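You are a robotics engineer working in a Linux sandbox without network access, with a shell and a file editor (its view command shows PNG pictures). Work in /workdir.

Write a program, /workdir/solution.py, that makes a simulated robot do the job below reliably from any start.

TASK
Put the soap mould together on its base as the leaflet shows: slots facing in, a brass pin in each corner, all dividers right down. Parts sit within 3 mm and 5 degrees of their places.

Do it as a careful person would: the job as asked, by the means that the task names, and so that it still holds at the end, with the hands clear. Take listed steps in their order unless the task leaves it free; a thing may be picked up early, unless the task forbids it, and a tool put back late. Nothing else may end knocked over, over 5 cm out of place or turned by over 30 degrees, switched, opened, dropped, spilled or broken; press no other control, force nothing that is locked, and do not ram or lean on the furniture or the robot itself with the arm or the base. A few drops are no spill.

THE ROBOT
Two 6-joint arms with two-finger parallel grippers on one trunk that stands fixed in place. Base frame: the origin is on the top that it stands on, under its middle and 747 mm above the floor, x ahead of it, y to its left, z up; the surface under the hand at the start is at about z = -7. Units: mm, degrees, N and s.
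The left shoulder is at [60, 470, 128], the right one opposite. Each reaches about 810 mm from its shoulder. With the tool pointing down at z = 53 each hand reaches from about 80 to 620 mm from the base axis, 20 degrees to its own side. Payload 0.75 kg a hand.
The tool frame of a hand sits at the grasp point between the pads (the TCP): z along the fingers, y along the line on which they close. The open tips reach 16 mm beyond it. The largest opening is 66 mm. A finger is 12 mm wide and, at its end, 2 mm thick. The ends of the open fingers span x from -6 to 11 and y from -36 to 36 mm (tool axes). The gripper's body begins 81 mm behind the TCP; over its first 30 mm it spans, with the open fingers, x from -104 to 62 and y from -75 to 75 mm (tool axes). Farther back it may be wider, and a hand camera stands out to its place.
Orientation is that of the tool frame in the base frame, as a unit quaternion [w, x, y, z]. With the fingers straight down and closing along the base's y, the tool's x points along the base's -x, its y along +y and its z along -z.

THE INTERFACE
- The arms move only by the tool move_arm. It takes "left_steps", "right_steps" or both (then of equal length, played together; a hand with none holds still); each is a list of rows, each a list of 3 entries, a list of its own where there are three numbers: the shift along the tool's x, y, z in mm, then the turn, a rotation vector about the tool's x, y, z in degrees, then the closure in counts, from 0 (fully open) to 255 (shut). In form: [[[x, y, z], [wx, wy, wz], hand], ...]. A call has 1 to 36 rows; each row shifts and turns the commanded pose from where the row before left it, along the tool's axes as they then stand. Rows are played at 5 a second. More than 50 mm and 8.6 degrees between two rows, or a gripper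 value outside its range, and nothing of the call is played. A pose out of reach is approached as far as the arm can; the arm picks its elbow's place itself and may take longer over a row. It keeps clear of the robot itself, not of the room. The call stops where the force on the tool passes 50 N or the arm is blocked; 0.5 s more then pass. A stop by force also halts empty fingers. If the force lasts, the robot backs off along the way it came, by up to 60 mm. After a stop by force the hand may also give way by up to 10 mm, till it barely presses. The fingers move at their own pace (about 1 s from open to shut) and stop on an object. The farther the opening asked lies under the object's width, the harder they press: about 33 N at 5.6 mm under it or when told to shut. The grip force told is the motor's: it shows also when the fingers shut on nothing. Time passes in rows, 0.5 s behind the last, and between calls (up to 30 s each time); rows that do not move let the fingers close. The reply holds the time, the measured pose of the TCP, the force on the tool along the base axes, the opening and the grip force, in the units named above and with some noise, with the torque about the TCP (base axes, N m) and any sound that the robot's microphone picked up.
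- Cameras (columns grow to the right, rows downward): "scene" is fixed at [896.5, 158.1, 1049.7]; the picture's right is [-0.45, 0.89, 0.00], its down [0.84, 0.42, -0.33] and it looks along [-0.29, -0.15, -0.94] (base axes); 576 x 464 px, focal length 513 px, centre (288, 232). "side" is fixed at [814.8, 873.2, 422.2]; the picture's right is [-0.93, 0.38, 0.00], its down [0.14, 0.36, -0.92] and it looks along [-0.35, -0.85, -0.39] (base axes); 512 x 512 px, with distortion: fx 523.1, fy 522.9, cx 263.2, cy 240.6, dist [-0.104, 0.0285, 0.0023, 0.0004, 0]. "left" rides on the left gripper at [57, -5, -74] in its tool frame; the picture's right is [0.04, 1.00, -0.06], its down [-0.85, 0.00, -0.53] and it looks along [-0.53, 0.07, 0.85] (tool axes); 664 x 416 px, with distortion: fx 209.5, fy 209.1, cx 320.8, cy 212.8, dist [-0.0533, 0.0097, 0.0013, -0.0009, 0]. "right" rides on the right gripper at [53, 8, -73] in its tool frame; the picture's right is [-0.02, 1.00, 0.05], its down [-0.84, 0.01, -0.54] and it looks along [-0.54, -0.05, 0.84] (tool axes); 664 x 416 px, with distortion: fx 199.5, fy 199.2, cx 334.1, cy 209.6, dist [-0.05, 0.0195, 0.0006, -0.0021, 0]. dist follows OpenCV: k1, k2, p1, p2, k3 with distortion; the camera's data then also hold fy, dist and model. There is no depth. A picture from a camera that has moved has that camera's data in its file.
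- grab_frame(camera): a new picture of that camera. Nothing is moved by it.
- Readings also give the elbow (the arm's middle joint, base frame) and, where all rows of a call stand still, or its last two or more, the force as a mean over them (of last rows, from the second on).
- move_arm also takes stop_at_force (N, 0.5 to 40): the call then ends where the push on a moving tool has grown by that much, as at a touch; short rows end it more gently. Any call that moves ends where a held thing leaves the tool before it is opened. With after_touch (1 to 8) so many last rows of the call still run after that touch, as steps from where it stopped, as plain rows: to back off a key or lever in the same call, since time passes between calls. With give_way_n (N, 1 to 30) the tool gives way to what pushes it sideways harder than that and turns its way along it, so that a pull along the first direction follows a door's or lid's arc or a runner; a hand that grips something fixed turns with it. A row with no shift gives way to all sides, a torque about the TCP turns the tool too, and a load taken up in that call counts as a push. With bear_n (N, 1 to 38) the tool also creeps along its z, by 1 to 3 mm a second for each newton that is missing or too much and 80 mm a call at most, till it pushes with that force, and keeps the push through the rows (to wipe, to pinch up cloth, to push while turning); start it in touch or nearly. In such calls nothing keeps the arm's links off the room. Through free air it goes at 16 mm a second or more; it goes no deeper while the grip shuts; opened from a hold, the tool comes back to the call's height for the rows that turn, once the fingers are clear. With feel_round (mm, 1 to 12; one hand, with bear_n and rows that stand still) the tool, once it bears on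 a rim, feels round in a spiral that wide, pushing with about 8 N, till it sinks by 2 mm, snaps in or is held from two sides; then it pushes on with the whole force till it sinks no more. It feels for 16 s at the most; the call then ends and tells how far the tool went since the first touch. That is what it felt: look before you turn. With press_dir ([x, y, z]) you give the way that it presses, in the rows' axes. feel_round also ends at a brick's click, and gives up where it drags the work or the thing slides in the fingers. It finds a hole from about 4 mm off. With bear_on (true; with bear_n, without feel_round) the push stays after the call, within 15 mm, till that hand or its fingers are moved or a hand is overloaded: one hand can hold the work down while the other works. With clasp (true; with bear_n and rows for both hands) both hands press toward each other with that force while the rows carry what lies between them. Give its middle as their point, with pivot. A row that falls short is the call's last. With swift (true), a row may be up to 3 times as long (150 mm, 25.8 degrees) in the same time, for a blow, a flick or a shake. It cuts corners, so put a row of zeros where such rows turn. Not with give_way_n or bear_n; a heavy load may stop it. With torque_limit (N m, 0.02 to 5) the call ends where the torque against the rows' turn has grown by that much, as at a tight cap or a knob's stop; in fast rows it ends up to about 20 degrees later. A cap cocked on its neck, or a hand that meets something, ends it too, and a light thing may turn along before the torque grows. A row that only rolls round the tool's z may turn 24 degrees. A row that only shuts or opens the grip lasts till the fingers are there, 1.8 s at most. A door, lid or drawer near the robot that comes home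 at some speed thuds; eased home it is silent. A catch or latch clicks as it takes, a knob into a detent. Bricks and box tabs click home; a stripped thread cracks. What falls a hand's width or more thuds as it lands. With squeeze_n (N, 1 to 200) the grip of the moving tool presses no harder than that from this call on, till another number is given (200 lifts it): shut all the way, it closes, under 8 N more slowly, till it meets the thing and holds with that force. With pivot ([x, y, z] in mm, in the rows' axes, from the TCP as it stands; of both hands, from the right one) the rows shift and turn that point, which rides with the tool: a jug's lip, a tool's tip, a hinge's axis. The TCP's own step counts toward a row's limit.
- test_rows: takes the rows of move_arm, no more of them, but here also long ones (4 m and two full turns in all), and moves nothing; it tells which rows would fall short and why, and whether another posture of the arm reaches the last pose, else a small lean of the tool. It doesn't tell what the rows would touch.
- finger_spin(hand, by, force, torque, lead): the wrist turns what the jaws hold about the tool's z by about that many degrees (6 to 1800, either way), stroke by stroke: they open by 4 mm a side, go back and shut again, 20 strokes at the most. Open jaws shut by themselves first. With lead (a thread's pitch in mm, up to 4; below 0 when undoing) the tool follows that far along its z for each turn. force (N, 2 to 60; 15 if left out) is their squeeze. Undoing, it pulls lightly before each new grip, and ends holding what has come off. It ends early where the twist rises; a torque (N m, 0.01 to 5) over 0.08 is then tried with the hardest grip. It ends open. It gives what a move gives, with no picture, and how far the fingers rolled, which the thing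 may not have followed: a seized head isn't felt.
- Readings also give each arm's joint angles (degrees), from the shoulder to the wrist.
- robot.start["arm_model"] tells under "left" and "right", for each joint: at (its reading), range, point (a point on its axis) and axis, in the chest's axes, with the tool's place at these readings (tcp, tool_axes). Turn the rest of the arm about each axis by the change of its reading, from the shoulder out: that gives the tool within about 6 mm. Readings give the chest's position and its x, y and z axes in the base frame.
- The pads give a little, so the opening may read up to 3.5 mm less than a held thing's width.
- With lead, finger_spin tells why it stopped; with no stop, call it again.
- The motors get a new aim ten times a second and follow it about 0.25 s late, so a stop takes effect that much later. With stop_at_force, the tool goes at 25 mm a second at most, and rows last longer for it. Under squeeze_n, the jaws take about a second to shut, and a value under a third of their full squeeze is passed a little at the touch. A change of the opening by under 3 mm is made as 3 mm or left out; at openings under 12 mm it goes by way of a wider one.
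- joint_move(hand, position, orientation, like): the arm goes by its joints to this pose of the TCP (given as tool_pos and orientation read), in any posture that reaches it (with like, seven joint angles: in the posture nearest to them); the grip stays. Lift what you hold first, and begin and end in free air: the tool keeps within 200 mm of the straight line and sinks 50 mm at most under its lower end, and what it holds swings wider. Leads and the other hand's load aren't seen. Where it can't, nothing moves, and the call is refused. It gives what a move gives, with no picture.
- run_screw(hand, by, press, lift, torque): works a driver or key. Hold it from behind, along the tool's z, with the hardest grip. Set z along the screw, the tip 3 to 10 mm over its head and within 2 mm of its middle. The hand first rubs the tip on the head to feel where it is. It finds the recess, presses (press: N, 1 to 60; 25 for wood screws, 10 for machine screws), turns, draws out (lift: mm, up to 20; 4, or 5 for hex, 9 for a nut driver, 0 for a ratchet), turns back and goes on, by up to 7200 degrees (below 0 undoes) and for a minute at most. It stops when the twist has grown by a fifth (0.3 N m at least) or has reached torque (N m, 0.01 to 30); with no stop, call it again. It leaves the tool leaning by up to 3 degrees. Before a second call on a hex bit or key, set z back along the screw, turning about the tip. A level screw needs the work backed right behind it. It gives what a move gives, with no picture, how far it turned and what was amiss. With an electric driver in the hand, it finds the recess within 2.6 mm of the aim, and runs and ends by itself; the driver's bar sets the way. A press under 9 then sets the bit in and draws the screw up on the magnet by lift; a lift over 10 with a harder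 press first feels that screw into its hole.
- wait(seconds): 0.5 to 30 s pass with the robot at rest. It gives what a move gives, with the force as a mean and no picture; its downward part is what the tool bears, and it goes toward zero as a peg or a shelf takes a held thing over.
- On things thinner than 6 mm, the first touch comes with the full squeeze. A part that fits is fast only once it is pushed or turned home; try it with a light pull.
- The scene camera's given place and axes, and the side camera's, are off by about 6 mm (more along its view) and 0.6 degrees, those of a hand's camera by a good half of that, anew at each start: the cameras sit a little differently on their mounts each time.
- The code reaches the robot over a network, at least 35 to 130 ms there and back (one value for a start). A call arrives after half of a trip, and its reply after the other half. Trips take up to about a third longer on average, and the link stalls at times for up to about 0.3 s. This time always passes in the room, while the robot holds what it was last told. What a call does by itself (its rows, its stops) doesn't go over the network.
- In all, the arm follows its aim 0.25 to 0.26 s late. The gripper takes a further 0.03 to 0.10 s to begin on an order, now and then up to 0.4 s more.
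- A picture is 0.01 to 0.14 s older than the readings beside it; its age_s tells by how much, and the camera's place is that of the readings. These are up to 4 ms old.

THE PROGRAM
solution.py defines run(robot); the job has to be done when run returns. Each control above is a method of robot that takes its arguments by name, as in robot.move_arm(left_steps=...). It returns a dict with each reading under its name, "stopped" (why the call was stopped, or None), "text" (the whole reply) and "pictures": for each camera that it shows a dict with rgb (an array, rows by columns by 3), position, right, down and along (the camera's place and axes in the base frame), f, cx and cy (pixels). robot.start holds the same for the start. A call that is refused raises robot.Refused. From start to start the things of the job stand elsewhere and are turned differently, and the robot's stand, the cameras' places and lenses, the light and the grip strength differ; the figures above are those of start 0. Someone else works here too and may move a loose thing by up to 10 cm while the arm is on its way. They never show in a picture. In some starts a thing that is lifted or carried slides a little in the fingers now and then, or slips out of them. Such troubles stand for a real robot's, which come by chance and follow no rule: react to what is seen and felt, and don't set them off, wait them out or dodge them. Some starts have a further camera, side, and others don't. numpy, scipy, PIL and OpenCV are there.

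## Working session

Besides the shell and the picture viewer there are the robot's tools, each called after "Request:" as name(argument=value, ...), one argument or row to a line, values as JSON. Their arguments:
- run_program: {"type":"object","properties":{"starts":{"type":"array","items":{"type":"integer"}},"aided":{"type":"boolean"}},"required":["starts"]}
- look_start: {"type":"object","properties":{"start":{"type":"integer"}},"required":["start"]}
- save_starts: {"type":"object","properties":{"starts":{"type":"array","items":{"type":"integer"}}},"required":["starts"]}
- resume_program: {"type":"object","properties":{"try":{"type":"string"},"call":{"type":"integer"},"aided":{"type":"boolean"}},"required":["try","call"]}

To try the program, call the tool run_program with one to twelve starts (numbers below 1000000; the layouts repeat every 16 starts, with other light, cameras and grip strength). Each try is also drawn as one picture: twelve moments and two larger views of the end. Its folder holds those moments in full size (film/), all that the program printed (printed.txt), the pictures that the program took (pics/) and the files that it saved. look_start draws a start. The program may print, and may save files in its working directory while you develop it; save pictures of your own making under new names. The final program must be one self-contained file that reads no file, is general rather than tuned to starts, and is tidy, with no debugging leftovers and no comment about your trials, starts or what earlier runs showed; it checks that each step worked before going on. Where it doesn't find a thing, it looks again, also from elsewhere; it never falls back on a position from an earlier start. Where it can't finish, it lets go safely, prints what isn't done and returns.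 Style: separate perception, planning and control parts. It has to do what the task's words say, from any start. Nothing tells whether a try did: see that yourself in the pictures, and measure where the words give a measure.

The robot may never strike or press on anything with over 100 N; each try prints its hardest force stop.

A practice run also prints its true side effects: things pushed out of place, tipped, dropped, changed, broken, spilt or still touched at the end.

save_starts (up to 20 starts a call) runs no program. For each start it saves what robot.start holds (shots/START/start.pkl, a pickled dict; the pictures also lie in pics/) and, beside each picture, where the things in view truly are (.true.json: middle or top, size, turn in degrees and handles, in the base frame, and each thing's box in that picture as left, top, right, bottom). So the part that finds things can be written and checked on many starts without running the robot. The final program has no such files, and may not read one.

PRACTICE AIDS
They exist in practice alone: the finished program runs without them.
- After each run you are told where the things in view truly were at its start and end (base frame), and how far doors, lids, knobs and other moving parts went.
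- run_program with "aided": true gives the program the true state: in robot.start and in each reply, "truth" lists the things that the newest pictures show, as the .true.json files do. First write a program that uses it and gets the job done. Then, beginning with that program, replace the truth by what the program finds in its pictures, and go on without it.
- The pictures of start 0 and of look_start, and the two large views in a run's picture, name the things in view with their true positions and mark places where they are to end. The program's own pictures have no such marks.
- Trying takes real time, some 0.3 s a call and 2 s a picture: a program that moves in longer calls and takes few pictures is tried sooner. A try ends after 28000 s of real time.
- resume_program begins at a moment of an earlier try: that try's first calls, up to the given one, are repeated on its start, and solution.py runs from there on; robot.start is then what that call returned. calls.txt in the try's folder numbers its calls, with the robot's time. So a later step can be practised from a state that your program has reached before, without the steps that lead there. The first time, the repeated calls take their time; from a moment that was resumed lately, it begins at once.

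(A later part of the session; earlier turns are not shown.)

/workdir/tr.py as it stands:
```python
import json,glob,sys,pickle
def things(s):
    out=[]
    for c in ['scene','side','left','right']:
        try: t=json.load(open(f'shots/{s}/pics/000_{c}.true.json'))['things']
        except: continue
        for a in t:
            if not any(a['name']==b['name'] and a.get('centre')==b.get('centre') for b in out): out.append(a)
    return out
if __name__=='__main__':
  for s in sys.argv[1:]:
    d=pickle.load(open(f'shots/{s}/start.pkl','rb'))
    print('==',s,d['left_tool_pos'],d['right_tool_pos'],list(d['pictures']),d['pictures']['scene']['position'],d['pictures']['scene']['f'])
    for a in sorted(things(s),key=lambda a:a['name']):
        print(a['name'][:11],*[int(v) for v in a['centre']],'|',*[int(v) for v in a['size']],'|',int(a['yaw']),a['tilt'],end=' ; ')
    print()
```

View /workdir/runs/003_start0/film.png

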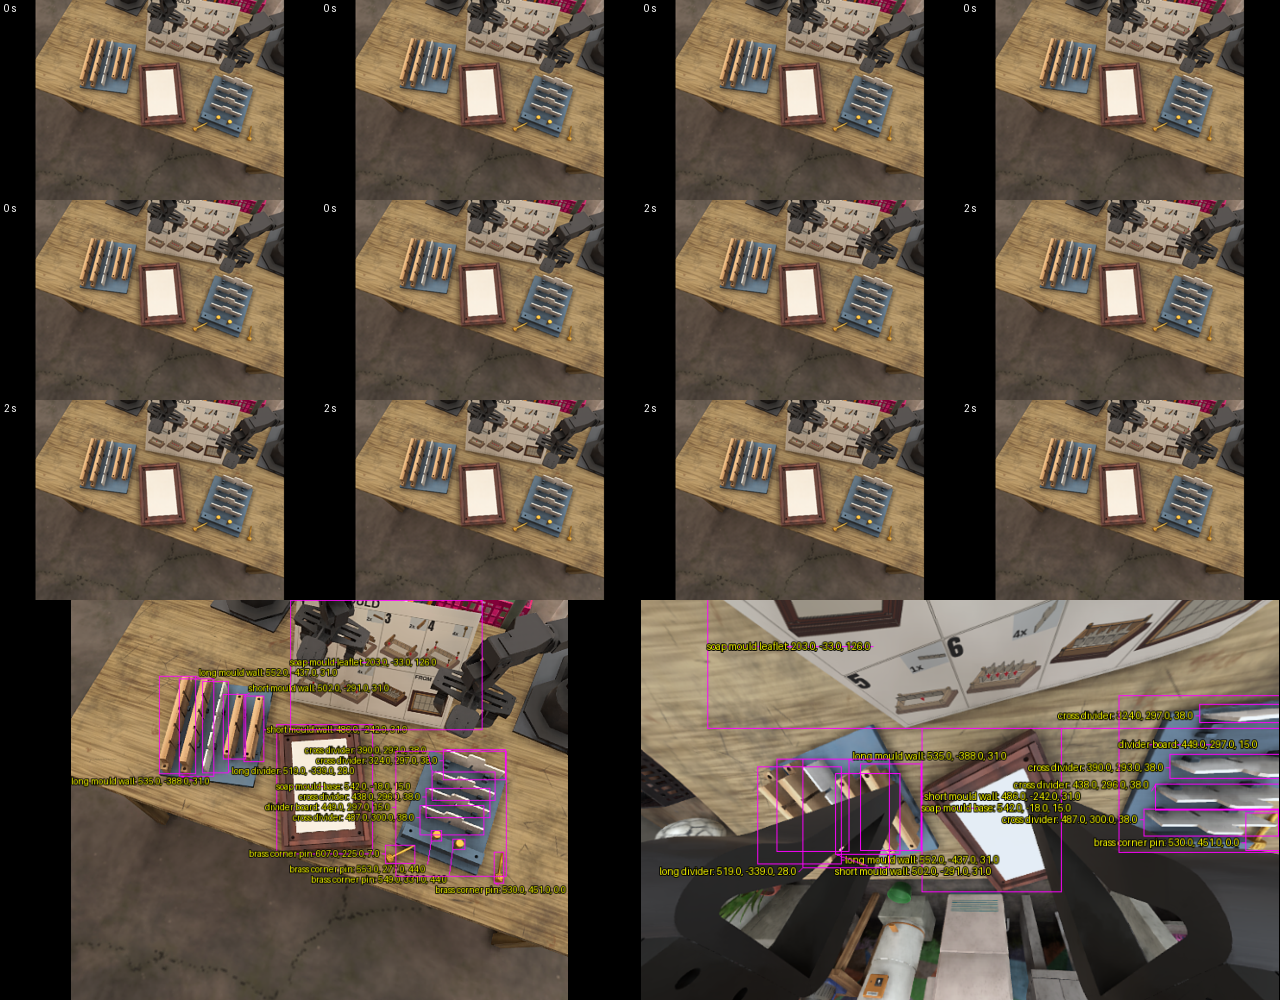

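```bash
cd /workdir && cat > solution.py <<'E'
import numpy as np, time, pickle, os
from scipy.spatial.transform import Rotation as Ro
def pose(r,h):
    q=r[h+'_orientation']; T=np.eye(4); T[:3,:3]=Ro.from_quat([q[1],q[2],q[3],q[0]]).as_matrix(); T[:3,3]=r[h+'_tool_pos']; return T
def down(x,y,z,yaw=0,pitch=0):
    T=np.eye(4); T[:3,:3]=Ro.from_euler('z',yaw,degrees=True).as_matrix()@Ro.from_euler('y',pitch,degrees=True).as_matrix()@np.diag([-1,1,-1.]); T[:3,3]=x,y,z; return T
def rows(A,B,g,v=25,w=7):
    D=np.linalg.inv(A)@B; rv=Ro.from_matrix(D[:3,:3]).as_rotvec(degrees=True)
    n=int(max(1,np.ceil(np.linalg.norm(D[:3,3])/v),np.ceil(np.linalg.norm(rv)/w)))
    return [[list(Ro.from_rotvec(rv*k/n,degrees=True).inv().apply(D[:3,3]/n)),list(rv/n),g] for k in range(n)]
def run(robot):
    print(os.getcwd(), os.path.exists('/workdir/tr.py'), os.cpu_count())
    log=[]
    st={'r':robot.start}
    def mv(h,rw,tag='',**k):
        r=robot.move_arm(**{h+'_steps':rw},**k); st['r']=r
        print(tag,r['clock'],r[h+'_tool_pos'],r[h+'_orientation'],r[h+'_joint angles'],r[h+'_ft_force'],r[h+'_width'],r['stopped'])
        return r
    def pic(c):
        p=robot.grab_frame(camera=c); log.append((c,{k:v for k,v in st['r'].items() if k not in('pictures','truth')},p['pictures'][c]))
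    Z=[[0,0,0],[0,0,0],0]
    for i in range(3): mv('left',[Z],'zero')
    for ax in range(3):
        for s in [1]*4+[-1]*4:
            d=[0,0,0]; d[ax]=s
            mv('left',[[d,[0,0,0],0]],f'ax{ax} {s}')
    for s in [.5]*4+[-.5]*4:
        mv('left',[[[0,0,0],[0,0,s],0]],f'rz {s}')
    def go(h,T,g=0):
        mv(h,rows(pose(st['r'],h),T,g),f'go {T[:3,3]}'); mv(h,[[[0,0,0],[0,0,0],g]]*2,'  settle'); pic(h)
    go('left',down(400,300,150))
    go('left',down(520,300,130))
    go('left',down(555,310,110))
    go('left',down(540,440,60))
    go('left',down(540,440,60),255)
    go('left',down(540,440,60),128)
    go('left',down(440,340,130,-90))
    go('left',down(440,340,230,0))
    go('right',down(500,-40,200,31))
    go('right',down(542,-18,120,31))
    go('right',down(542,-18,70,31))
    go('right',down(542,-18,70,121))
    go('right',down(542,-18,170,90))
    go('right',down(519,-339,170,19))
    go('right',down(519,-339,100,19))
    go('right',down(430,-370,100,19))
    go('right',down(480,-230,100,-71))
    go('right',down(525,-360,100,-71))
    go('right',down(525,-360,100,109))
    pickle.dump(log,open('log.pkl','wb'))
    print('\n'*3+'.'*3000)
E
```

```text
(no output)
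```

Request:
run_program(
  starts=[0],
)

```text
start 0: the program ran to its end; ended at 81 s after 92 calls; force stops 0; side effects: none; picture: runs/004_start0/film.png
truly, at the start (base frame, mm): soap mould base middle [542.0, -18.0, 15.0], turned 31.0 degrees; long mould wall middle [552.0, -437.0, 31.0], turned 19.0 degrees; short mould wall middle [502.0, -291.0, 31.0], turned 19.0 degrees; long mould wall middle [535.0, -388.0, 31.0], turned 19.0 degrees; short mould wall middle [486.0, -242.0, 31.0], turned 19.0 degrees; long divider middle [519.0, -339.0, 28.0], turned 19.0 degrees; cross divider middle [324.0, 297.0, 38.0], turned -87.0 degrees; brass corner pin middle [607.0, 225.0, 7.0], turned -20.0 degrees; cross divider middle [390.0, 293.0, 38.0], turned -86.0 degrees; brass corner pin middle [553.0, 277.0, 44.0], turned 94.0 degrees; cross divider middle [438.0, 296.0, 38.0], turned -86.0 degrees; brass corner pin middle [549.0, 331.0, 44.0], turned 94.0 degrees; cross divider middle [487.0, 300.0, 38.0], turned -86.0 degrees; brass corner pin middle [530.0, 451.0, 0.0], turned 97.0 degrees; soap mould leaflet middle [203.0, -33.0, 126.0], turned 104.0 degrees; divider board middle [449.0, 297.0, 15.0], turned 94.0 degrees
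truly, at the end (base frame, mm): soap mould base middle [542.0, -18.0, 15.0], turned 31.0 degrees; long mould wall middle [552.0, -437.0, 31.0], turned 19.0 degrees; short mould wall middle [502.0, -291.0, 31.0], turned 19.0 degrees; long mould wall middle [535.0, -388.0, 31.0], turned 19.0 degrees; short mould wall middle [486.0, -242.0, 31.0], turned 19.0 degrees; long divider middle [519.0, -339.0, 28.0], turned 19.0 degrees; cross divider middle [334.0, 319.0, 38.0], turned -67.0 degrees; brass corner pin middle [645.0, 265.0, 0.0], turned -140.0 degrees; cross divider middle [397.0, 339.0, 38.0], turned -66.0 degrees; brass corner pin middle [553.0, 383.0, 44.0], turned 113.0 degrees; cross divider middle [441.0, 359.0, 38.0], turned -66.0 degrees; brass corner pin middle [534.0, 430.0, 44.0], turned 105.0 degrees; cross divider middle [483.0, 378.0, 38.0], turned -65.0 degrees; brass corner pin middle [499.0, 515.0, 0.0], turned -74.0 degrees; mould wall board middle [519.0, -339.0, 7.0], turned 109.0 degrees; divider board middle [451.0, 364.0, 15.0], turned 115.0 degrees
.....................................................................................................................................................................................................................................................................................................................................................................................................................................................................................................................................................................................................................................................................................................................................................................................................................................................................................................................................................................................................................................................................................................................................................................................................................................................................................................................................................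..............................................................................................................................................................................................................................................................................................................................................................................................................................................................................................................................................................................................................................................................................................................................................................................................................................................................................................................................................................................................................................................................................................................................................................................................................................................
```

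```bash
cd /workdir && cut -c1-200 runs/004_start0/printed.txt | tr -d ',' ; ls runs/004_start0 runs/004_start0/pics | tr '\n' ' '
cat > mont.py <<'E'
import sys,cv2,numpy as np
out=sys.argv[1]; cols=int(sys.argv[2]); sc=float(sys.argv[3]); fs=sys.argv[4:]
ims=[]
for f in fs:
    im=cv2.imread(f); im=cv2.resize(im,None,fx=sc,fy=sc,interpolation=cv2.INTER_CUBIC if sc>1 else cv2.INTER_AREA)
    cv2.putText(im,'/'.join(f.split('/')[-3:]).replace('/pics',''),(5,15),0,0.45,(0,255,255),1); ims.append(im)
H=max(i.shape[0] for i in ims);W=max(i.shape[1] for i in ims)
ims=[cv2.copyMakeBorder(i,0,H-i.shape[0],0,W-i.shape[1],0) for i in ims]
while len(ims)%cols: ims.append(ims[0]*0)
cv2.imwrite(out,np.vstack([np.hstack(ims[i:i+cols]) for i in range(0,len(ims),cols)]))
E
```

```text
/workdir/runs/004_start0 True 2
zero 0.8 [364.7 205.3 221.8] [-0.004 0.001 1.0 0.004] [41.0 9.0 0.0 79.7 0.0 91.9 40.9] [-0.7 1.0 -1.4] 66.0 None
zero 1.6 [364.7 205.3 221.8] [-0.004 0.001 1.0 0.004] [41.0 9.0 0.0 79.7 0.0 91.9 40.9] [-0.5 1.0 -1.0] 66.0 None
zero 2.4 [364.7 205.3 221.8] [-0.004 0.001 1.0 0.004] [41.0 9.0 0.0 79.7 0.0 91.9 40.9] [-0.4 1.5 -1.3] 66.0 None
ax0 1 3.1 [364.6 205.2 221.8] [-0.004 0.001 1.0 0.004] [41.0 9.0 0.0 79.7 0.0 91.9 40.9] [-0.7 0.6 -0.2] 66.0 None
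ax0 1 3.9 [363.9 204.3 221.7] [-0.004 0.001 1.0 0.004] [41.2 9.0 0.0 79.7 0.0 91.9 41.0] [2.4 -1.5 2.5] 66.0 None
ax0 1 4.7 [362.9 204.4 220.5] [-0.005 0.001 1.0 0.005] [41.3 9.0 0.0 80.0 0.0 91.9 41.1] [3.0 -2.9 2.4] 66.0 None
ax0 1 5.5 [361.9 204.5 219.0] [-0.007 0.001 1.0 0.007] [41.3 9.0 0.0 80.2 0.0 91.9 41.2] [4.4 -3.1 2.3] 66.0 None
ax0 -1 6.2 [361.9 204.5 219.0] [-0.007 0.001 1.0 0.007] [41.3 9.0 0.0 80.2 0.0 91.9 41.2] [2.5 -2.8 0.9] 66.0 None
ax0 -1 7.0 [361.9 204.5 219.0] [-0.007 0.001 1.0 0.007] [41.3 9.0 0.0 80.2 0.0 91.9 41.2] [1.6 -1.5 0.4] 66.0 None
ax0 -1 7.8 [362.2 204.9 219.0] [-0.007 0.0 1.0 0.007] [41.3 9.0 0.0 80.2 0.0 91.9 41.2] [-0.1 0.3 -1.6] 66.0 None
ax0 -1 8.6 [362.6 205.3 219.2] [-0.007 0.0 1.0 0.007] [41.2 9.0 0.0 80.2 0.0 91.9 41.2] [-1.6 1.0 -2.2] 66.0 None
ax1 1 9.3 [363.2 206.0 219.5] [-0.007 0.0 1.0 0.006] [41.0 9.0 0.0 80.2 0.0 91.9 41.0] [1.3 -1.0 -1.8] 66.0 None
ax1 1 10.1 [364.5 207.0 219.7] [-0.007 0.0 1.0 0.006] [40.9 9.0 0.0 80.2 0.0 91.9 40.8] [0.7 -0.8 -0.5] 66.0 None
ax1 1 10.9 [364.5 207.0 219.7] [-0.007 0.0 1.0 0.006] [40.9 9.0 0.0 80.2 0.0 91.9 40.8] [0.5 -0.5 -0.3] 66.0 None
ax1 1 11.7 [365.1 208.0 219.4] [-0.007 0.0 1.0 0.006] [40.7 9.0 0.0 80.1 0.0 91.9 40.7] [0.6 -1.0 0.0] 66.0 None
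ax1 -1 12.5 [365.1 208.0 219.3] [-0.007 0.0 1.0 0.006] [40.7 9.0 0.0 80.2 0.0 91.9 40.6] [2.0 -2.5 1.6] 66.0 None
ax1 -1 13.3 [365.1 208.0 219.4] [-0.007 0.0 1.0 0.006] [40.7 9.0 0.0 80.2 0.0 91.9 40.6] [0.3 -0.3 -1.1] 66.0 None
ax1 -1 14.1 [364.7 207.6 219.4] [-0.007 0.001 1.0 0.006] [40.8 9.0 0.0 80.2 0.0 91.9 40.6] [-0.9 1.1 -1.5] 66.0 None
ax1 -1 14.8 [364.0 206.4 219.7] [-0.006 0.001 1.0 0.006] [40.9 9.0 0.0 80.1 0.0 91.9 40.7] [-2.6 2.4 -2.0] 66.0 None
ax2 1 15.6 [364.0 206.4 219.7] [-0.006 0.001 1.0 0.006] [40.9 9.0 0.0 80.1 0.0 91.9 40.8] [-0.2 -0.1 0.0] 66.0 None
ax2 1 16.4 [364.5 206.0 219.7] [-0.005 0.001 1.0 0.005] [40.9 9.0 0.0 80.1 0.0 91.7 40.8] [1.3 -1.0 0.8] 66.0 None
ax2 1 17.1 [364.7 206.0 219.8] [-0.005 0.001 1.0 0.005] [40.9 9.0 0.0 80.1 0.0 91.7 40.8] [1.6 -1.2 1.3] 66.0 None
ax2 1 17.9 [365.1 205.7 219.8] [-0.004 0.001 1.0 0.004] [40.9 9.0 0.0 80.1 0.0 91.6 40.8] [1.1 -1.4 1.6] 66.0 None
ax2 -1 18.7 [365.1 205.7 219.8] [-0.004 0.001 1.0 0.004] [40.9 9.0 0.0 80.1 0.0 91.6 40.8] [1.9 -0.7 2.4] 66.0 None
ax2 -1 19.5 [365.1 205.7 219.8] [-0.004 0.001 1.0 0.004] [40.9 9.0 0.0 80.1 0.0 91.6 40.8] [0.1 -0.1 -0.3] 66.0 None
ax2 -1 20.2 [364.8 205.6 219.8] [-0.004 0.001 1.0 0.004] [40.9 9.0 0.0 80.1 0.0 91.6 40.8] [-1.9 0.7 -1.9] 66.0 None
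ax2 -1 21.0 [364.3 206.0 220.0] [-0.005 0.001 1.0 0.005] [40.9 9.0 0.0 80.0 0.0 91.8 40.8] [-2.4 2.2 -3.6] 66.0 None
rz 0.5 21.8 [364.3 206.0 220.1] [-0.005 0.003 1.0 0.005] [40.9 9.0 0.0 80.0 0.0 91.8 40.5] [-0.1 0.2 -0.8] 66.0 None
rz 0.5 22.6 [364.3 206.0 220.1] [-0.006 0.007 1.0 0.005] [40.9 9.0 0.0 80.0 0.0 91.8 40.1] [-0.4 -0.4 -0.4] 66.0 None
rz 0.5 23.4 [364.3 206.0 220.0] [-0.006 0.009 1.0 0.005] [40.9 9.0 0.0 80.0 0.0 91.8 39.9] [1.1 -0.4 -0.3] 66.0 None
rz 0.5 24.1 [364.3 206.0 220.0] [-0.006 0.015 1.0 0.005] [40.9 9.0 0.0 80.0 0.0 91.8 39.1] [0.7 -0.4 0.8] 66.0 None
rz -0.5 24.9 [364.6 205.7 220.0] [-0.005 0.015 1.0 0.005] [40.9 9.0 0.0 80.0 0.0 91.7 39.1] [1.0 -2.3 1.8] 66.0 None
rz -0.5 25.7 [364.2 205.6 220.2] [-0.005 0.011 1.0 0.005] [41.0 9.0 0.0 80.0 0.0 91.8 39.6] [-1.9 2.0 -1.3] 66.0 None
rz -0.5 26.5 [364.1 205.6 220.8] [-0.005 0.009 1.0 0.005] [41.0 9.0 0.0 79.9 0.0 92.0 40.0] [-2.5 2.3 -2.7] 66.0 None
rz -0.5 27.2 [364.1 205.6 220.8] [-0.005 0.003 1.0 0.005] [41.0 9.0 0.0 79.9 0.0 92.0 40.6] [-2.7 2.6 -2.9] 66.0 None
go [400. 300. 150.] 28.8 [400.3 297.3 145.2] [-0.008 -0.004 1.0 0.003] [26.8 6.8 0.0 97.6 0.2 76.7 27.2] [5.4 -2.2 1.1] 66.0 None
  settle 29.8 [400.1 297.8 144.7] [-0.008 -0.004 1.0 0.003] [26.8 6.7 0.0 97.7 0.2 76.6 27.2] [5.7 -3.5 0.2] 66.0 None
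go [520. 300. 130.] 31.5 [519.3 300.5 140.6] [0.009 0.002 1.0 -0.008] [20.0 26.4 0.0 69.3 0.6 83.1 19.7] [-6.6 2.1 -1.4] 66.0 None
  settle 32.5 [520.2 300.2 140.7] [0.009 0.002 1.0 -0.008] [20.0 26.6 0.0 69.0 0.6 83.2 19.7] [-7.1 3.3 -2.1] 66.0 None
go [555. 310. 110.] 33.5 [553.6 308.9 108.7] [-0.002 -0.003 1.0 -0.003] [18.0 35.1 0.0 60.8 0.3 84.2 18.2] [-8.7 2.1 -1.5] 66.0 None
  settle 34.5 [554.6 308.8 108.1] [-0.001 -0.003 1.0 -0.003] [17.9 35.3 0.0 60.5 0.3 84.2 18.1] [-8.2 2.2 -1.1] 66.0 None
go [540. 440.  60.] 36.4 [542.0 435.7 52.4] [-0.01 0.004 1.0 -0.002] [4.0 31.0 0.0 79.0 0.3 71.2 3.4] [7.4 -3.4 2.5] 66.0 None
  settle 37.3 [542.0 435.8 52.4] [-0.01 0.004 1.0 -0.002] [3.9 30.9 0.0 79.1 0.3 71.1 3.4] [7.1 -3.7 3.0] 66.0 None
go [540. 440.  60.] 38.7 [538.5 443.0 53.1] [-0.007 0.0 1.0 0.003] [3.4 29.9 0.0 80.7 -0.3 70.2 3.4] [3.1 0.1 -1.0] 11.6 None
  settle 39.7 [538.5 443.0 53.1] [-0.006 0.0 1.0 0.003] [3.4 29.9 0.0 80.7 -0.3 70.2 3.4] [3.5 -1.0 -0.4] 11.6 None
go [540. 440.  60.] 41.0 [539.3 443.8 60.8] [0.001 -0.001 1.0 0.002] [3.2 28.9 0.0 80.8 -0.2 70.2 3.4] [8.6 -0.4 -0.7] 32.6 None
  settle 42.0 [539.3 443.8 60.8] [0.001 -0.001 1.0 0.002] [3.2 28.9 0.0 80.8 -0.2 70.2 3.4] [8.1 0.2 -0.9] 32.6 None
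go [440. 340. 130.] 45.3 [442.5 340.5 132.8] [0.004 0.705 0.71 0.008] [19.0 10.3 0.0 95.2 -0.7 73.8 -70.4] [6.5 -2.1 0.7] 65.7 None
  settle 46.3 [442.2 340.1 132.7] [0.004 0.706 0.708 0.008] [19.1 10.3 0.0 95.2 -0.7 73.8 -70.5] [5.9 -1.5 -0.5] 65.7 None
go [440. 340. 230.] 49.5 [436.3 338.9 226.7] [-0.008 0.004 1.0 0.003] [19.2 8.3 0.0 79.8 0.1 92.9 18.6] [0.6 -0.7 -2.9] 65.7 None
  settle 50.5 [436.6 338.8 227.3] [-0.007 0.003 1.0 0.002] [19.2 8.3 0.0 79.7 0.1 92.9 18.8] [1.0 -0.3 -2.3] 65.7 None
go [500. -40. 200.] 52.0 [399.7 -74.8 234.6] [0.0 -0.102 0.995 -0.001] [49.3 44.9 0.0 18.2 -0.1 117.0 37.5] [-5.3 -5.0 -2.4] 66.0 None
  settle 53.0 [399.7 -74.8 234.7] [0.0 -0.102 0.995 -0.001] [49.3 44.9 0.0 18.2 -0.1 117.0 37.5] [-4.5 -5.4 -3.1] 66.0 None
go [542. -18. 120.] 53.8 [402.8 -74.2 230.2] [0.0 -0.106 0.994 -0.001] [49.1 45.6 0.0 17.8 -0.1 116.8 36.9] [-4.7 -4.6 -2.5] 66.0 None
  settle 54.8 [402.8 -74.2 230.2] [0.0 -0.106 0.994 -0.001] [49.1 45.6 0.0 17.8 -0.1 116.8 36.9] [-4.2 -5.2 -2.3] 66.0 None
go [542. -18.  70.] 55.6 [406.1 -73.4 226.0] [-0.001 -0.11 0.994 -0.002] [48.9 46.6 0.0 16.7 -0.1 116.9 36.2] [-4.2 -4.1 -1.6] 66.0 None
  settle 56.6 [406.1 -73.4 226.0] [-0.001 -0.11 0.994 -0.002] [48.9 46.6 0.0 16.7 -0.1 116.9 36.2] [-3.7 -3.2 -1.4] 66.0 None
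go [542. -18.  70.] 57.7 [411.7 -70.8 222.2] [0.005 -0.173 0.985 0.004] [48.6 48.3 0.0 14.1 0.0 116.9 28.7] [-3.5 -2.1 0.4] 66.0 None
  settle 58.7 [411.7 -70.8 222.2] [0.005 -0.173 0.985 0.004] [48.6 48.3 0.0 14.1 0.0 116.9 28.7] [-3.0 -3.1 -0.1] 66.0 None
go [542. -18. 170.] 59.5 [411.6 -70.6 223.3] [0.006 -0.183 0.983 0.005] [48.6 48.9 0.0 12.6 0.0 117.6 27.5] [-2.6 -2.6 1.1] 66.0 None
  settle 60.5 [411.7 -70.6 223.1] [0.006 -0.183 0.983 0.005] [48.6 48.9 0.0 12.6 0.0 117.6 27.4] [-2.3 -2.3 0.9] 66.0 None
go [ 519. -339.  170.] 63.6 [521.1 -339.5 155.8] [-0.015 -0.163 0.986 -0.003] [15.9 26.2 0.0 66.7 -0.2 88.9 -2.9] [-0.5 -0.7 0.3] 66.0 None
  settle 64.6 [521.4 -339.8 155.8] [-0.015 -0.163 0.986 -0.003] [15.8 26.2 0.0 66.7 -0.2 88.9 -3.0] [2.2 0.4 0.1] 66.0 None
go [ 519. -339.  100.] 66.1 [520.9 -339.0 103.0] [0.003 -0.167 0.986 0.001] [15.8 26.2 0.0 76.9 0.1 76.5 -3.6] [4.0 0.9 1.4] 66.0 None
  settle 67.1 [521.1 -339.1 102.0] [0.004 -0.167 0.986 0.002] [15.8 26.2 0.0 77.1 0.1 76.3 -3.6] [4.3 1.5 2.5] 66.0 None
go [ 430. -370.  100.] 68.5 [429.4 -368.4 94.6] [-0.005 -0.164 0.986 0.0] [15.3 9.9 0.0 103.5 0.1 67.3 -3.7] [5.6 2.0 -0.6] 66.0 None
  settle 69.6 [428.3 -369.1 94.5] [-0.005 -0.164 0.986 0.0] [15.3 9.6 0.0 103.9 0.1 67.1 -3.7] [6.2 2.5 0.3] 66.0 None
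go [ 480. -230.  100.] 72.8 [479.7 -233.8 107.9] [0.008 0.579 0.815 0.005] [29.6 26.1 0.0 76.2 -0.5 76.9 100.4] [-7.0 -4.8 -1.9] 66.0 None
  settle 73.8 [479.9 -233.7 107.8] [0.007 0.579 0.815 0.004] [29.6 26.1 0.0 76.1 -0.6 76.9 100.5] [-6.8 -3.9 -1.9] 66.0 None
go [ 525. -360.  100.] 75.6 [523.2 -356.6 99.3] [0.0 0.582 0.813 0.0] [13.8 26.1 0.0 77.8 0.1 76.0 84.9] [-3.7 -0.1 -0.1] 66.0 None
  settle 76.6 [523.2 -356.9 99.3] [0.0 0.582 0.813 0.0] [13.7 26.1 0.0 77.8 0.1 76.0 84.8] [-4.1 0.5 0.0] 66.0 None
go [ 525. -360.  100.] 80.1 [523.3 -358.8 100.4] [-0.002 0.987 0.158 -0.001] [13.4 26.1 0.0 77.6 0.2 76.4 175.1] [-5.8 -1.5 -0.7] 66.0 None
  settle 81.0 [523.3 -358.8 100.4] [-0.002 0.987 0.158 -0.001] [13.4 26.1 0.0 77.6 0.2 76.4 175.1] [-5.1 -1.3 -0.5] 66.0 None



........................................................................................................................................................................................................
runs/004_start0: calls.txt film film.png log.pkl pics printed.txt solution.py  runs/004_start0/pics: 000_left.json 000_left.png 000_right.json 000_right.png 000_scene.json 000_scene.png 000_side.json 000_side.png 043_left.json 043_left.png 047_left.json 047_left.png 050_left.json 050_left.png 053_left.json 053_left.png 057_left.json 057_left.png 060_left.json 060_left.png 064_left.json 064_left.png 068_left.json 068_left.png 071_right.json 071_right.png 074_right.json 074_right.png 078_right.json 078_right.png 081_right.json 081_right.png 084_right.json 084_right.png 088_right.json 088_right.png 091_right.json 091_right.png 095_right.json 095_right.png 098_right.json 098_right.png 102_right.json 102_right.png 106_right.json 106_right.png 
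```

```bash
cd /workdir && P=runs/004_start0/pics; python3 mont.py v/a.png 2 1.3 $P/043_left.png $P/047_left.png $P/050_left.png $P/053_left.png $P/057_left.png $P/064_left.png; python3 mont.py v/b.png 2 1.3 $P/074_right.png $P/088_right.png $P/091_right.png $P/095_right.png $P/098_right.png $P/106_right.png
```

```text
(no output)
```

View /workdir/v/a.png

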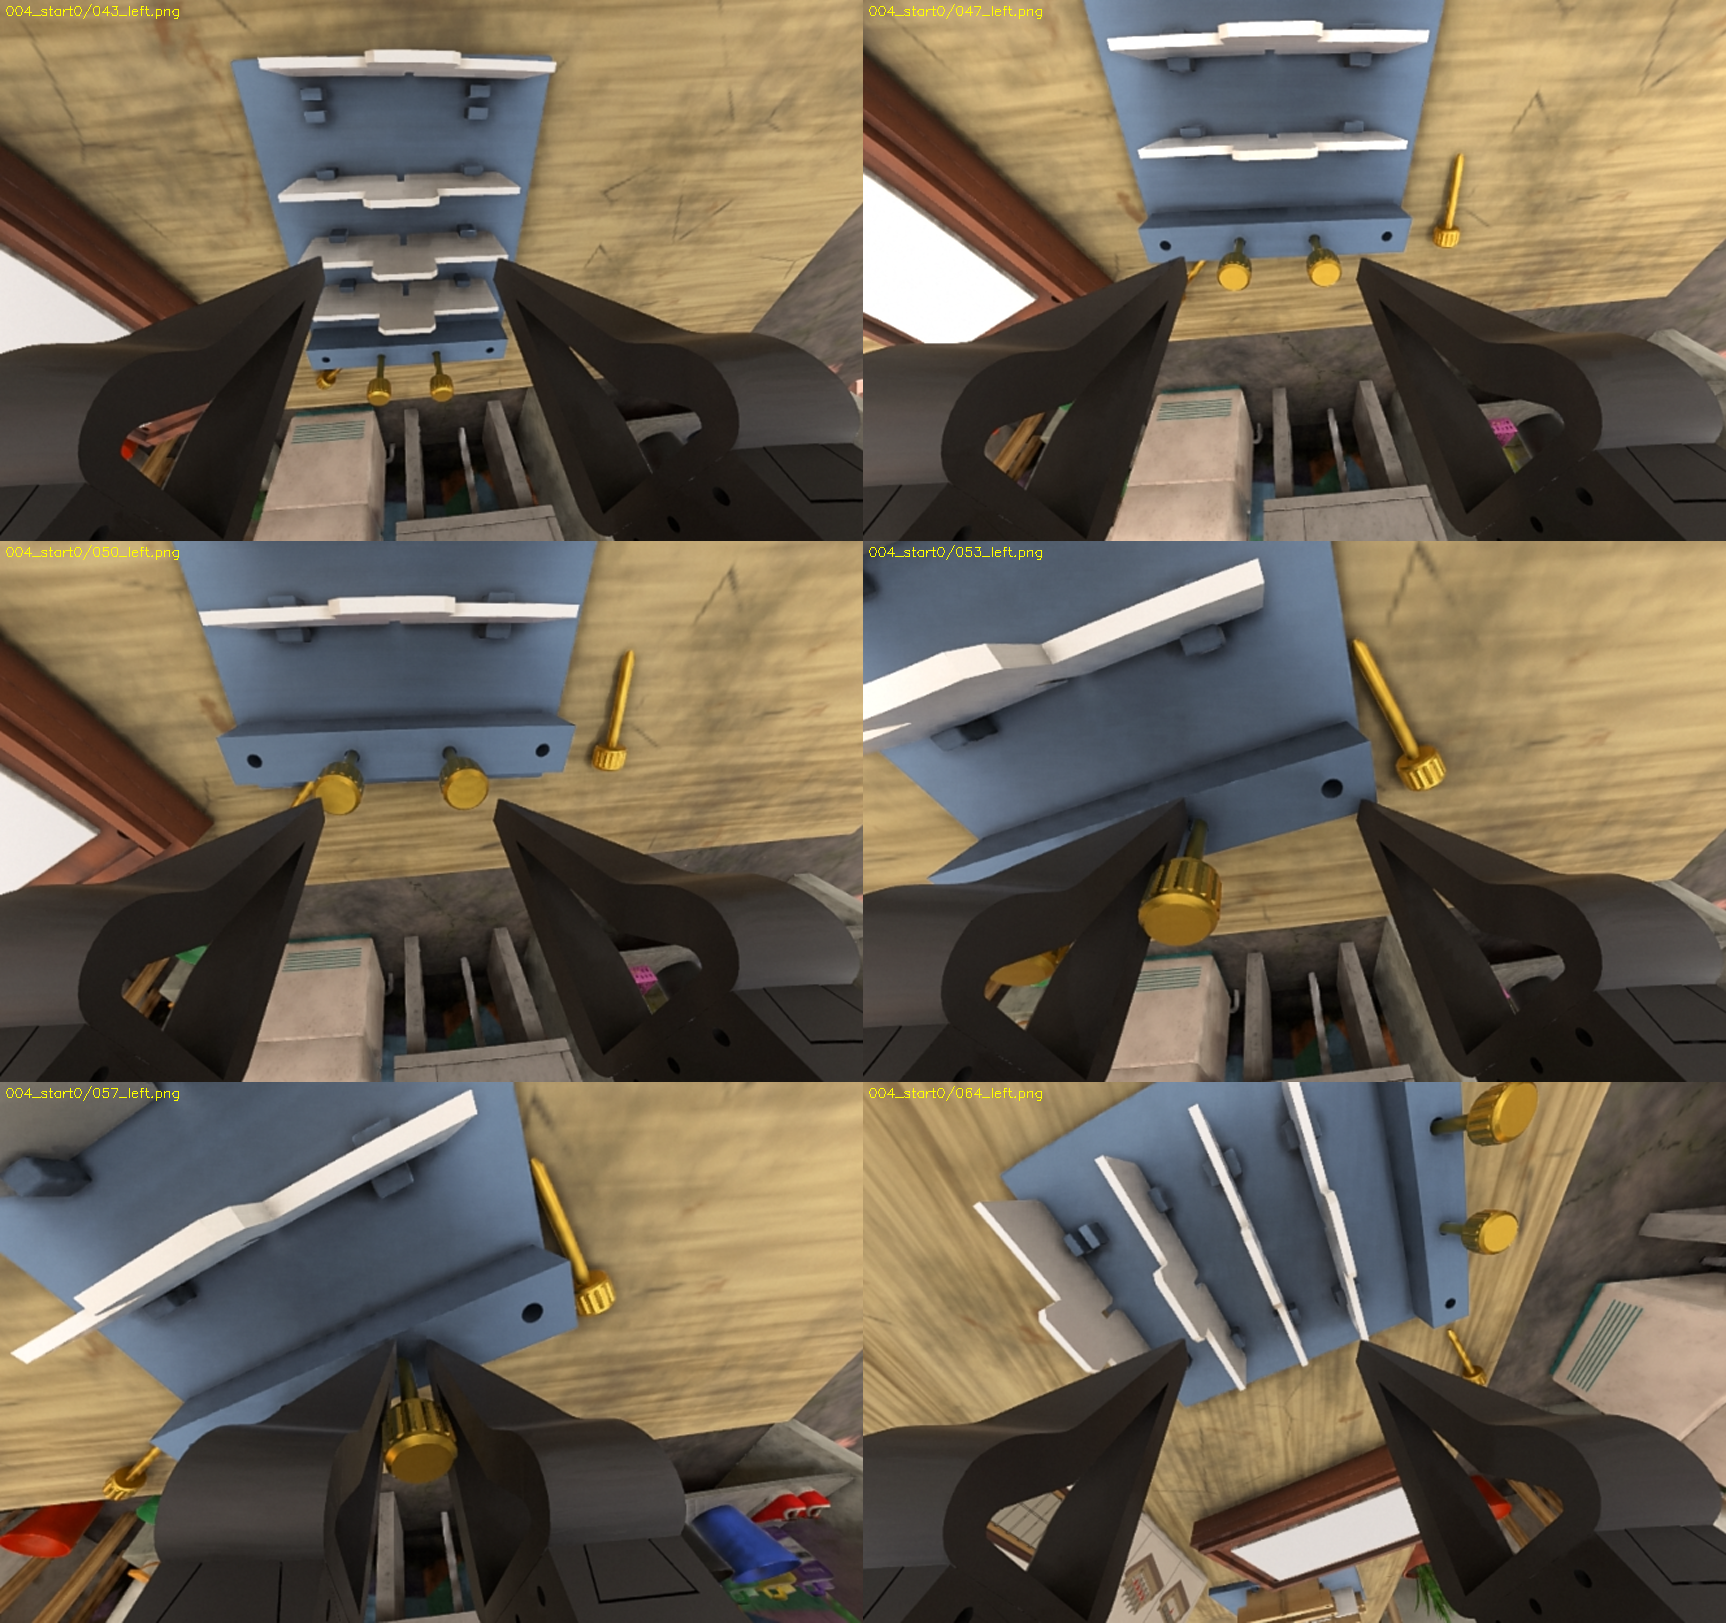

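View /workdir/v/b.png

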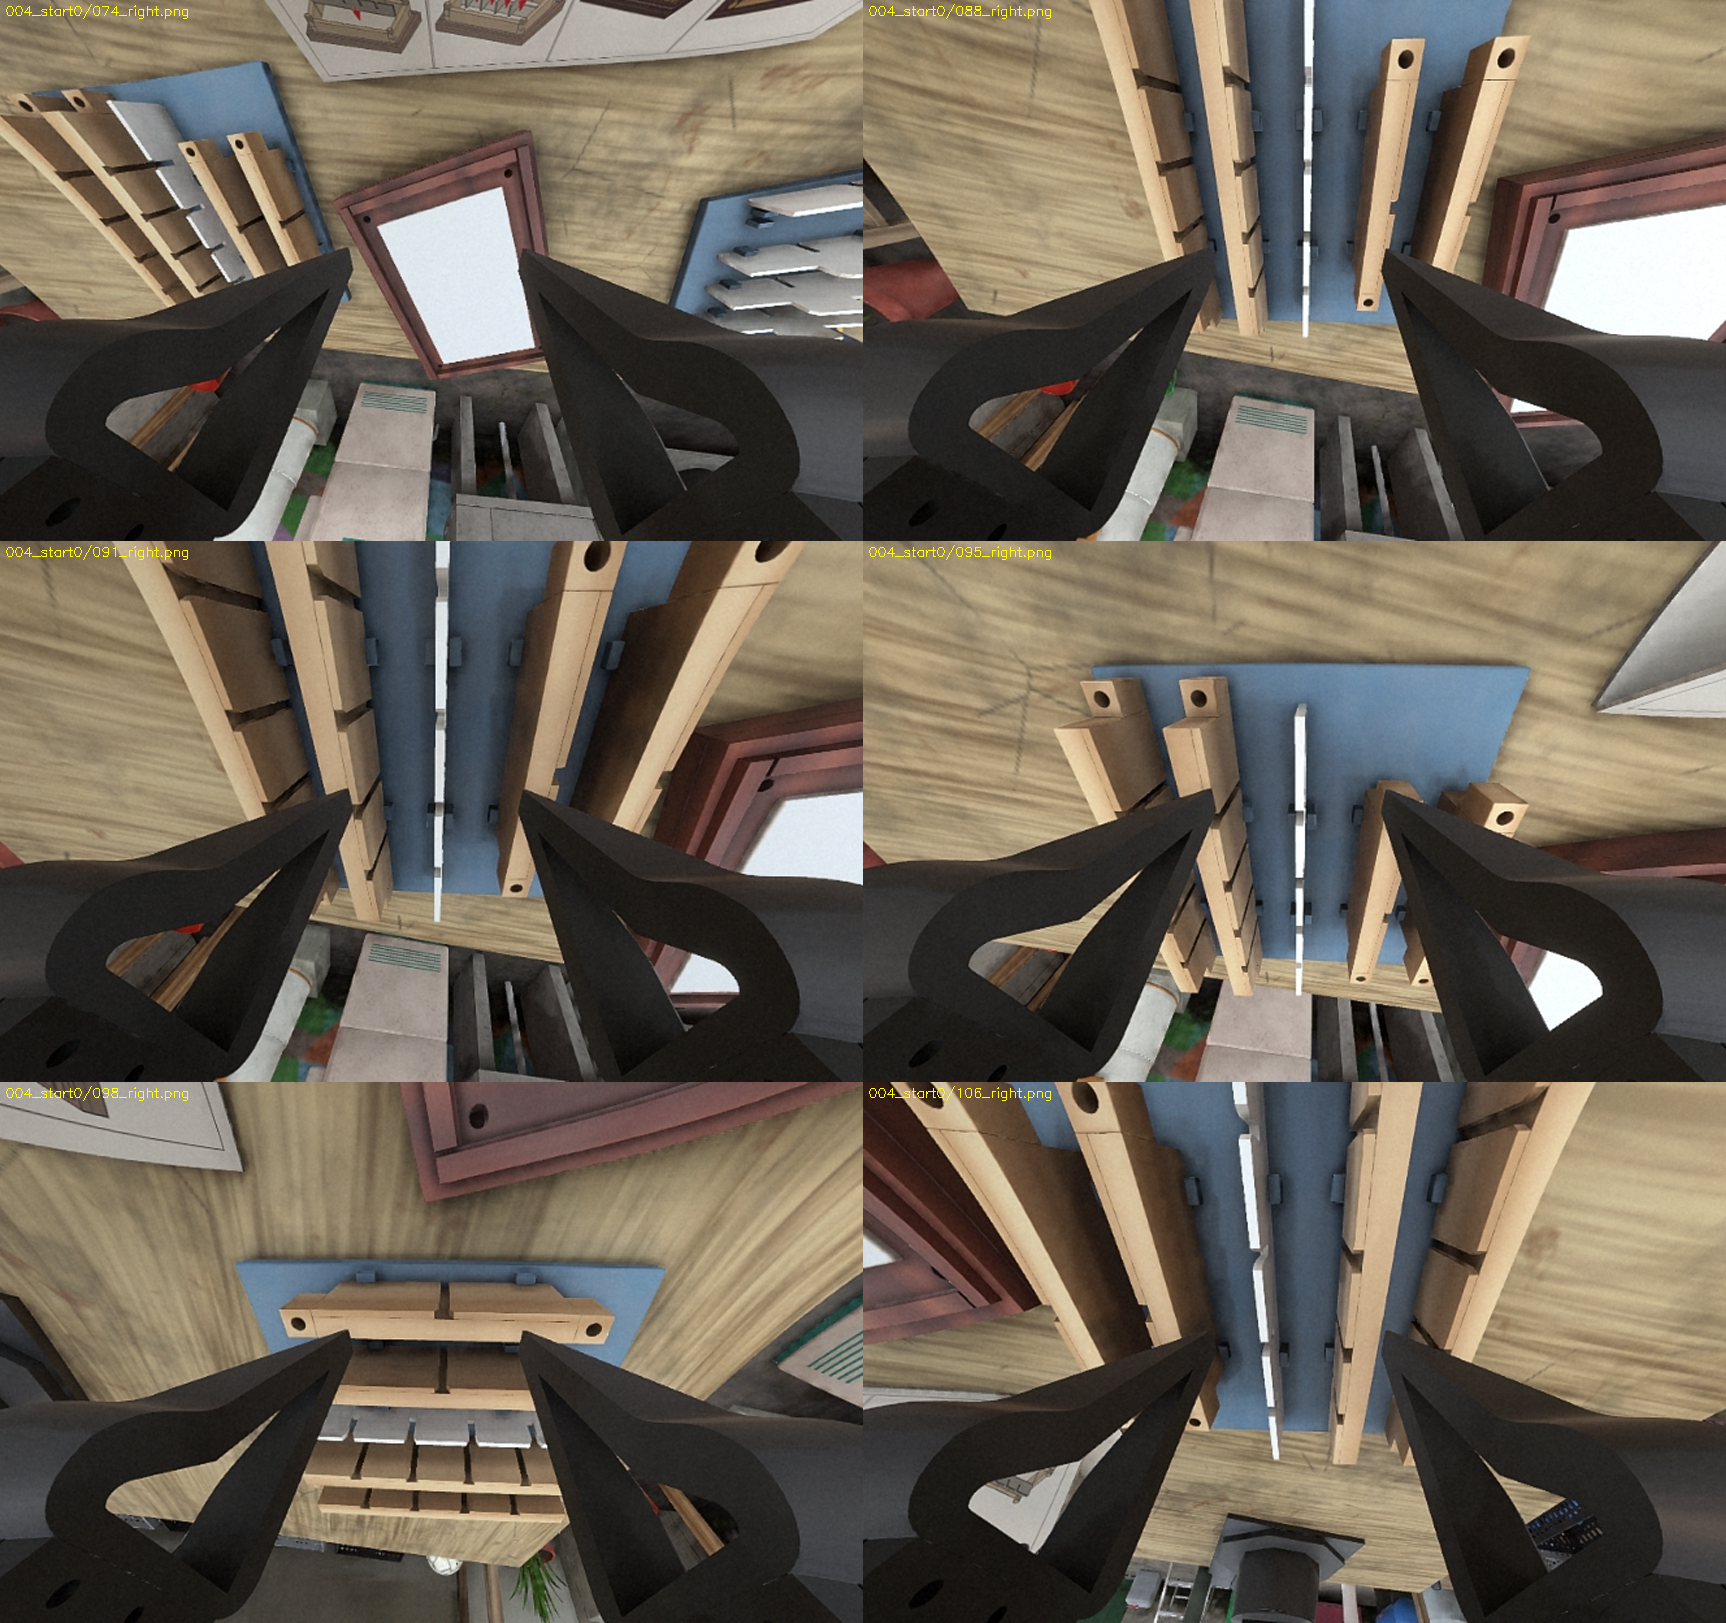

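```bash
cd /workdir && cat > crop.py <<'E'
import sys,cv2,numpy as np
# crop.py out scale cols file:x0,y0,x1,y1 ...
out=sys.argv[1]; sc=float(sys.argv[2]); cols=int(sys.argv[3]); ims=[]
for a in sys.argv[4:]:
    f,b=a.split(':'); x0,y0,x1,y1=map(int,b.split(','))
    ims.append(cv2.resize(cv2.imread(f)[y0:y1,x0:x1],None,fx=sc,fy=sc,interpolation=cv2.INTER_CUBIC))
H=max(i.shape[0] for i in ims);W=max(i.shape[1] for i in ims)
ims=[cv2.copyMakeBorder(i,0,H-i.shape[0],0,W-i.shape[1],0) for i in ims]
while len(ims)%cols: ims.append(ims[0]*0)
cv2.imwrite(out,np.vstack([np.hstack(ims[i:i+cols]) for i in range(0,len(ims),cols)]))
E
P=runs/004_start0/pics; python3 crop.py v/a.png 4.5 2 $P/098_right.png:300,0,480,130 $P/098_right.png:300,140,480,290 $P/095_right.png:190,90,370,240 $P/091_right.png:180,20,360,170
```

```text
(no output)
```

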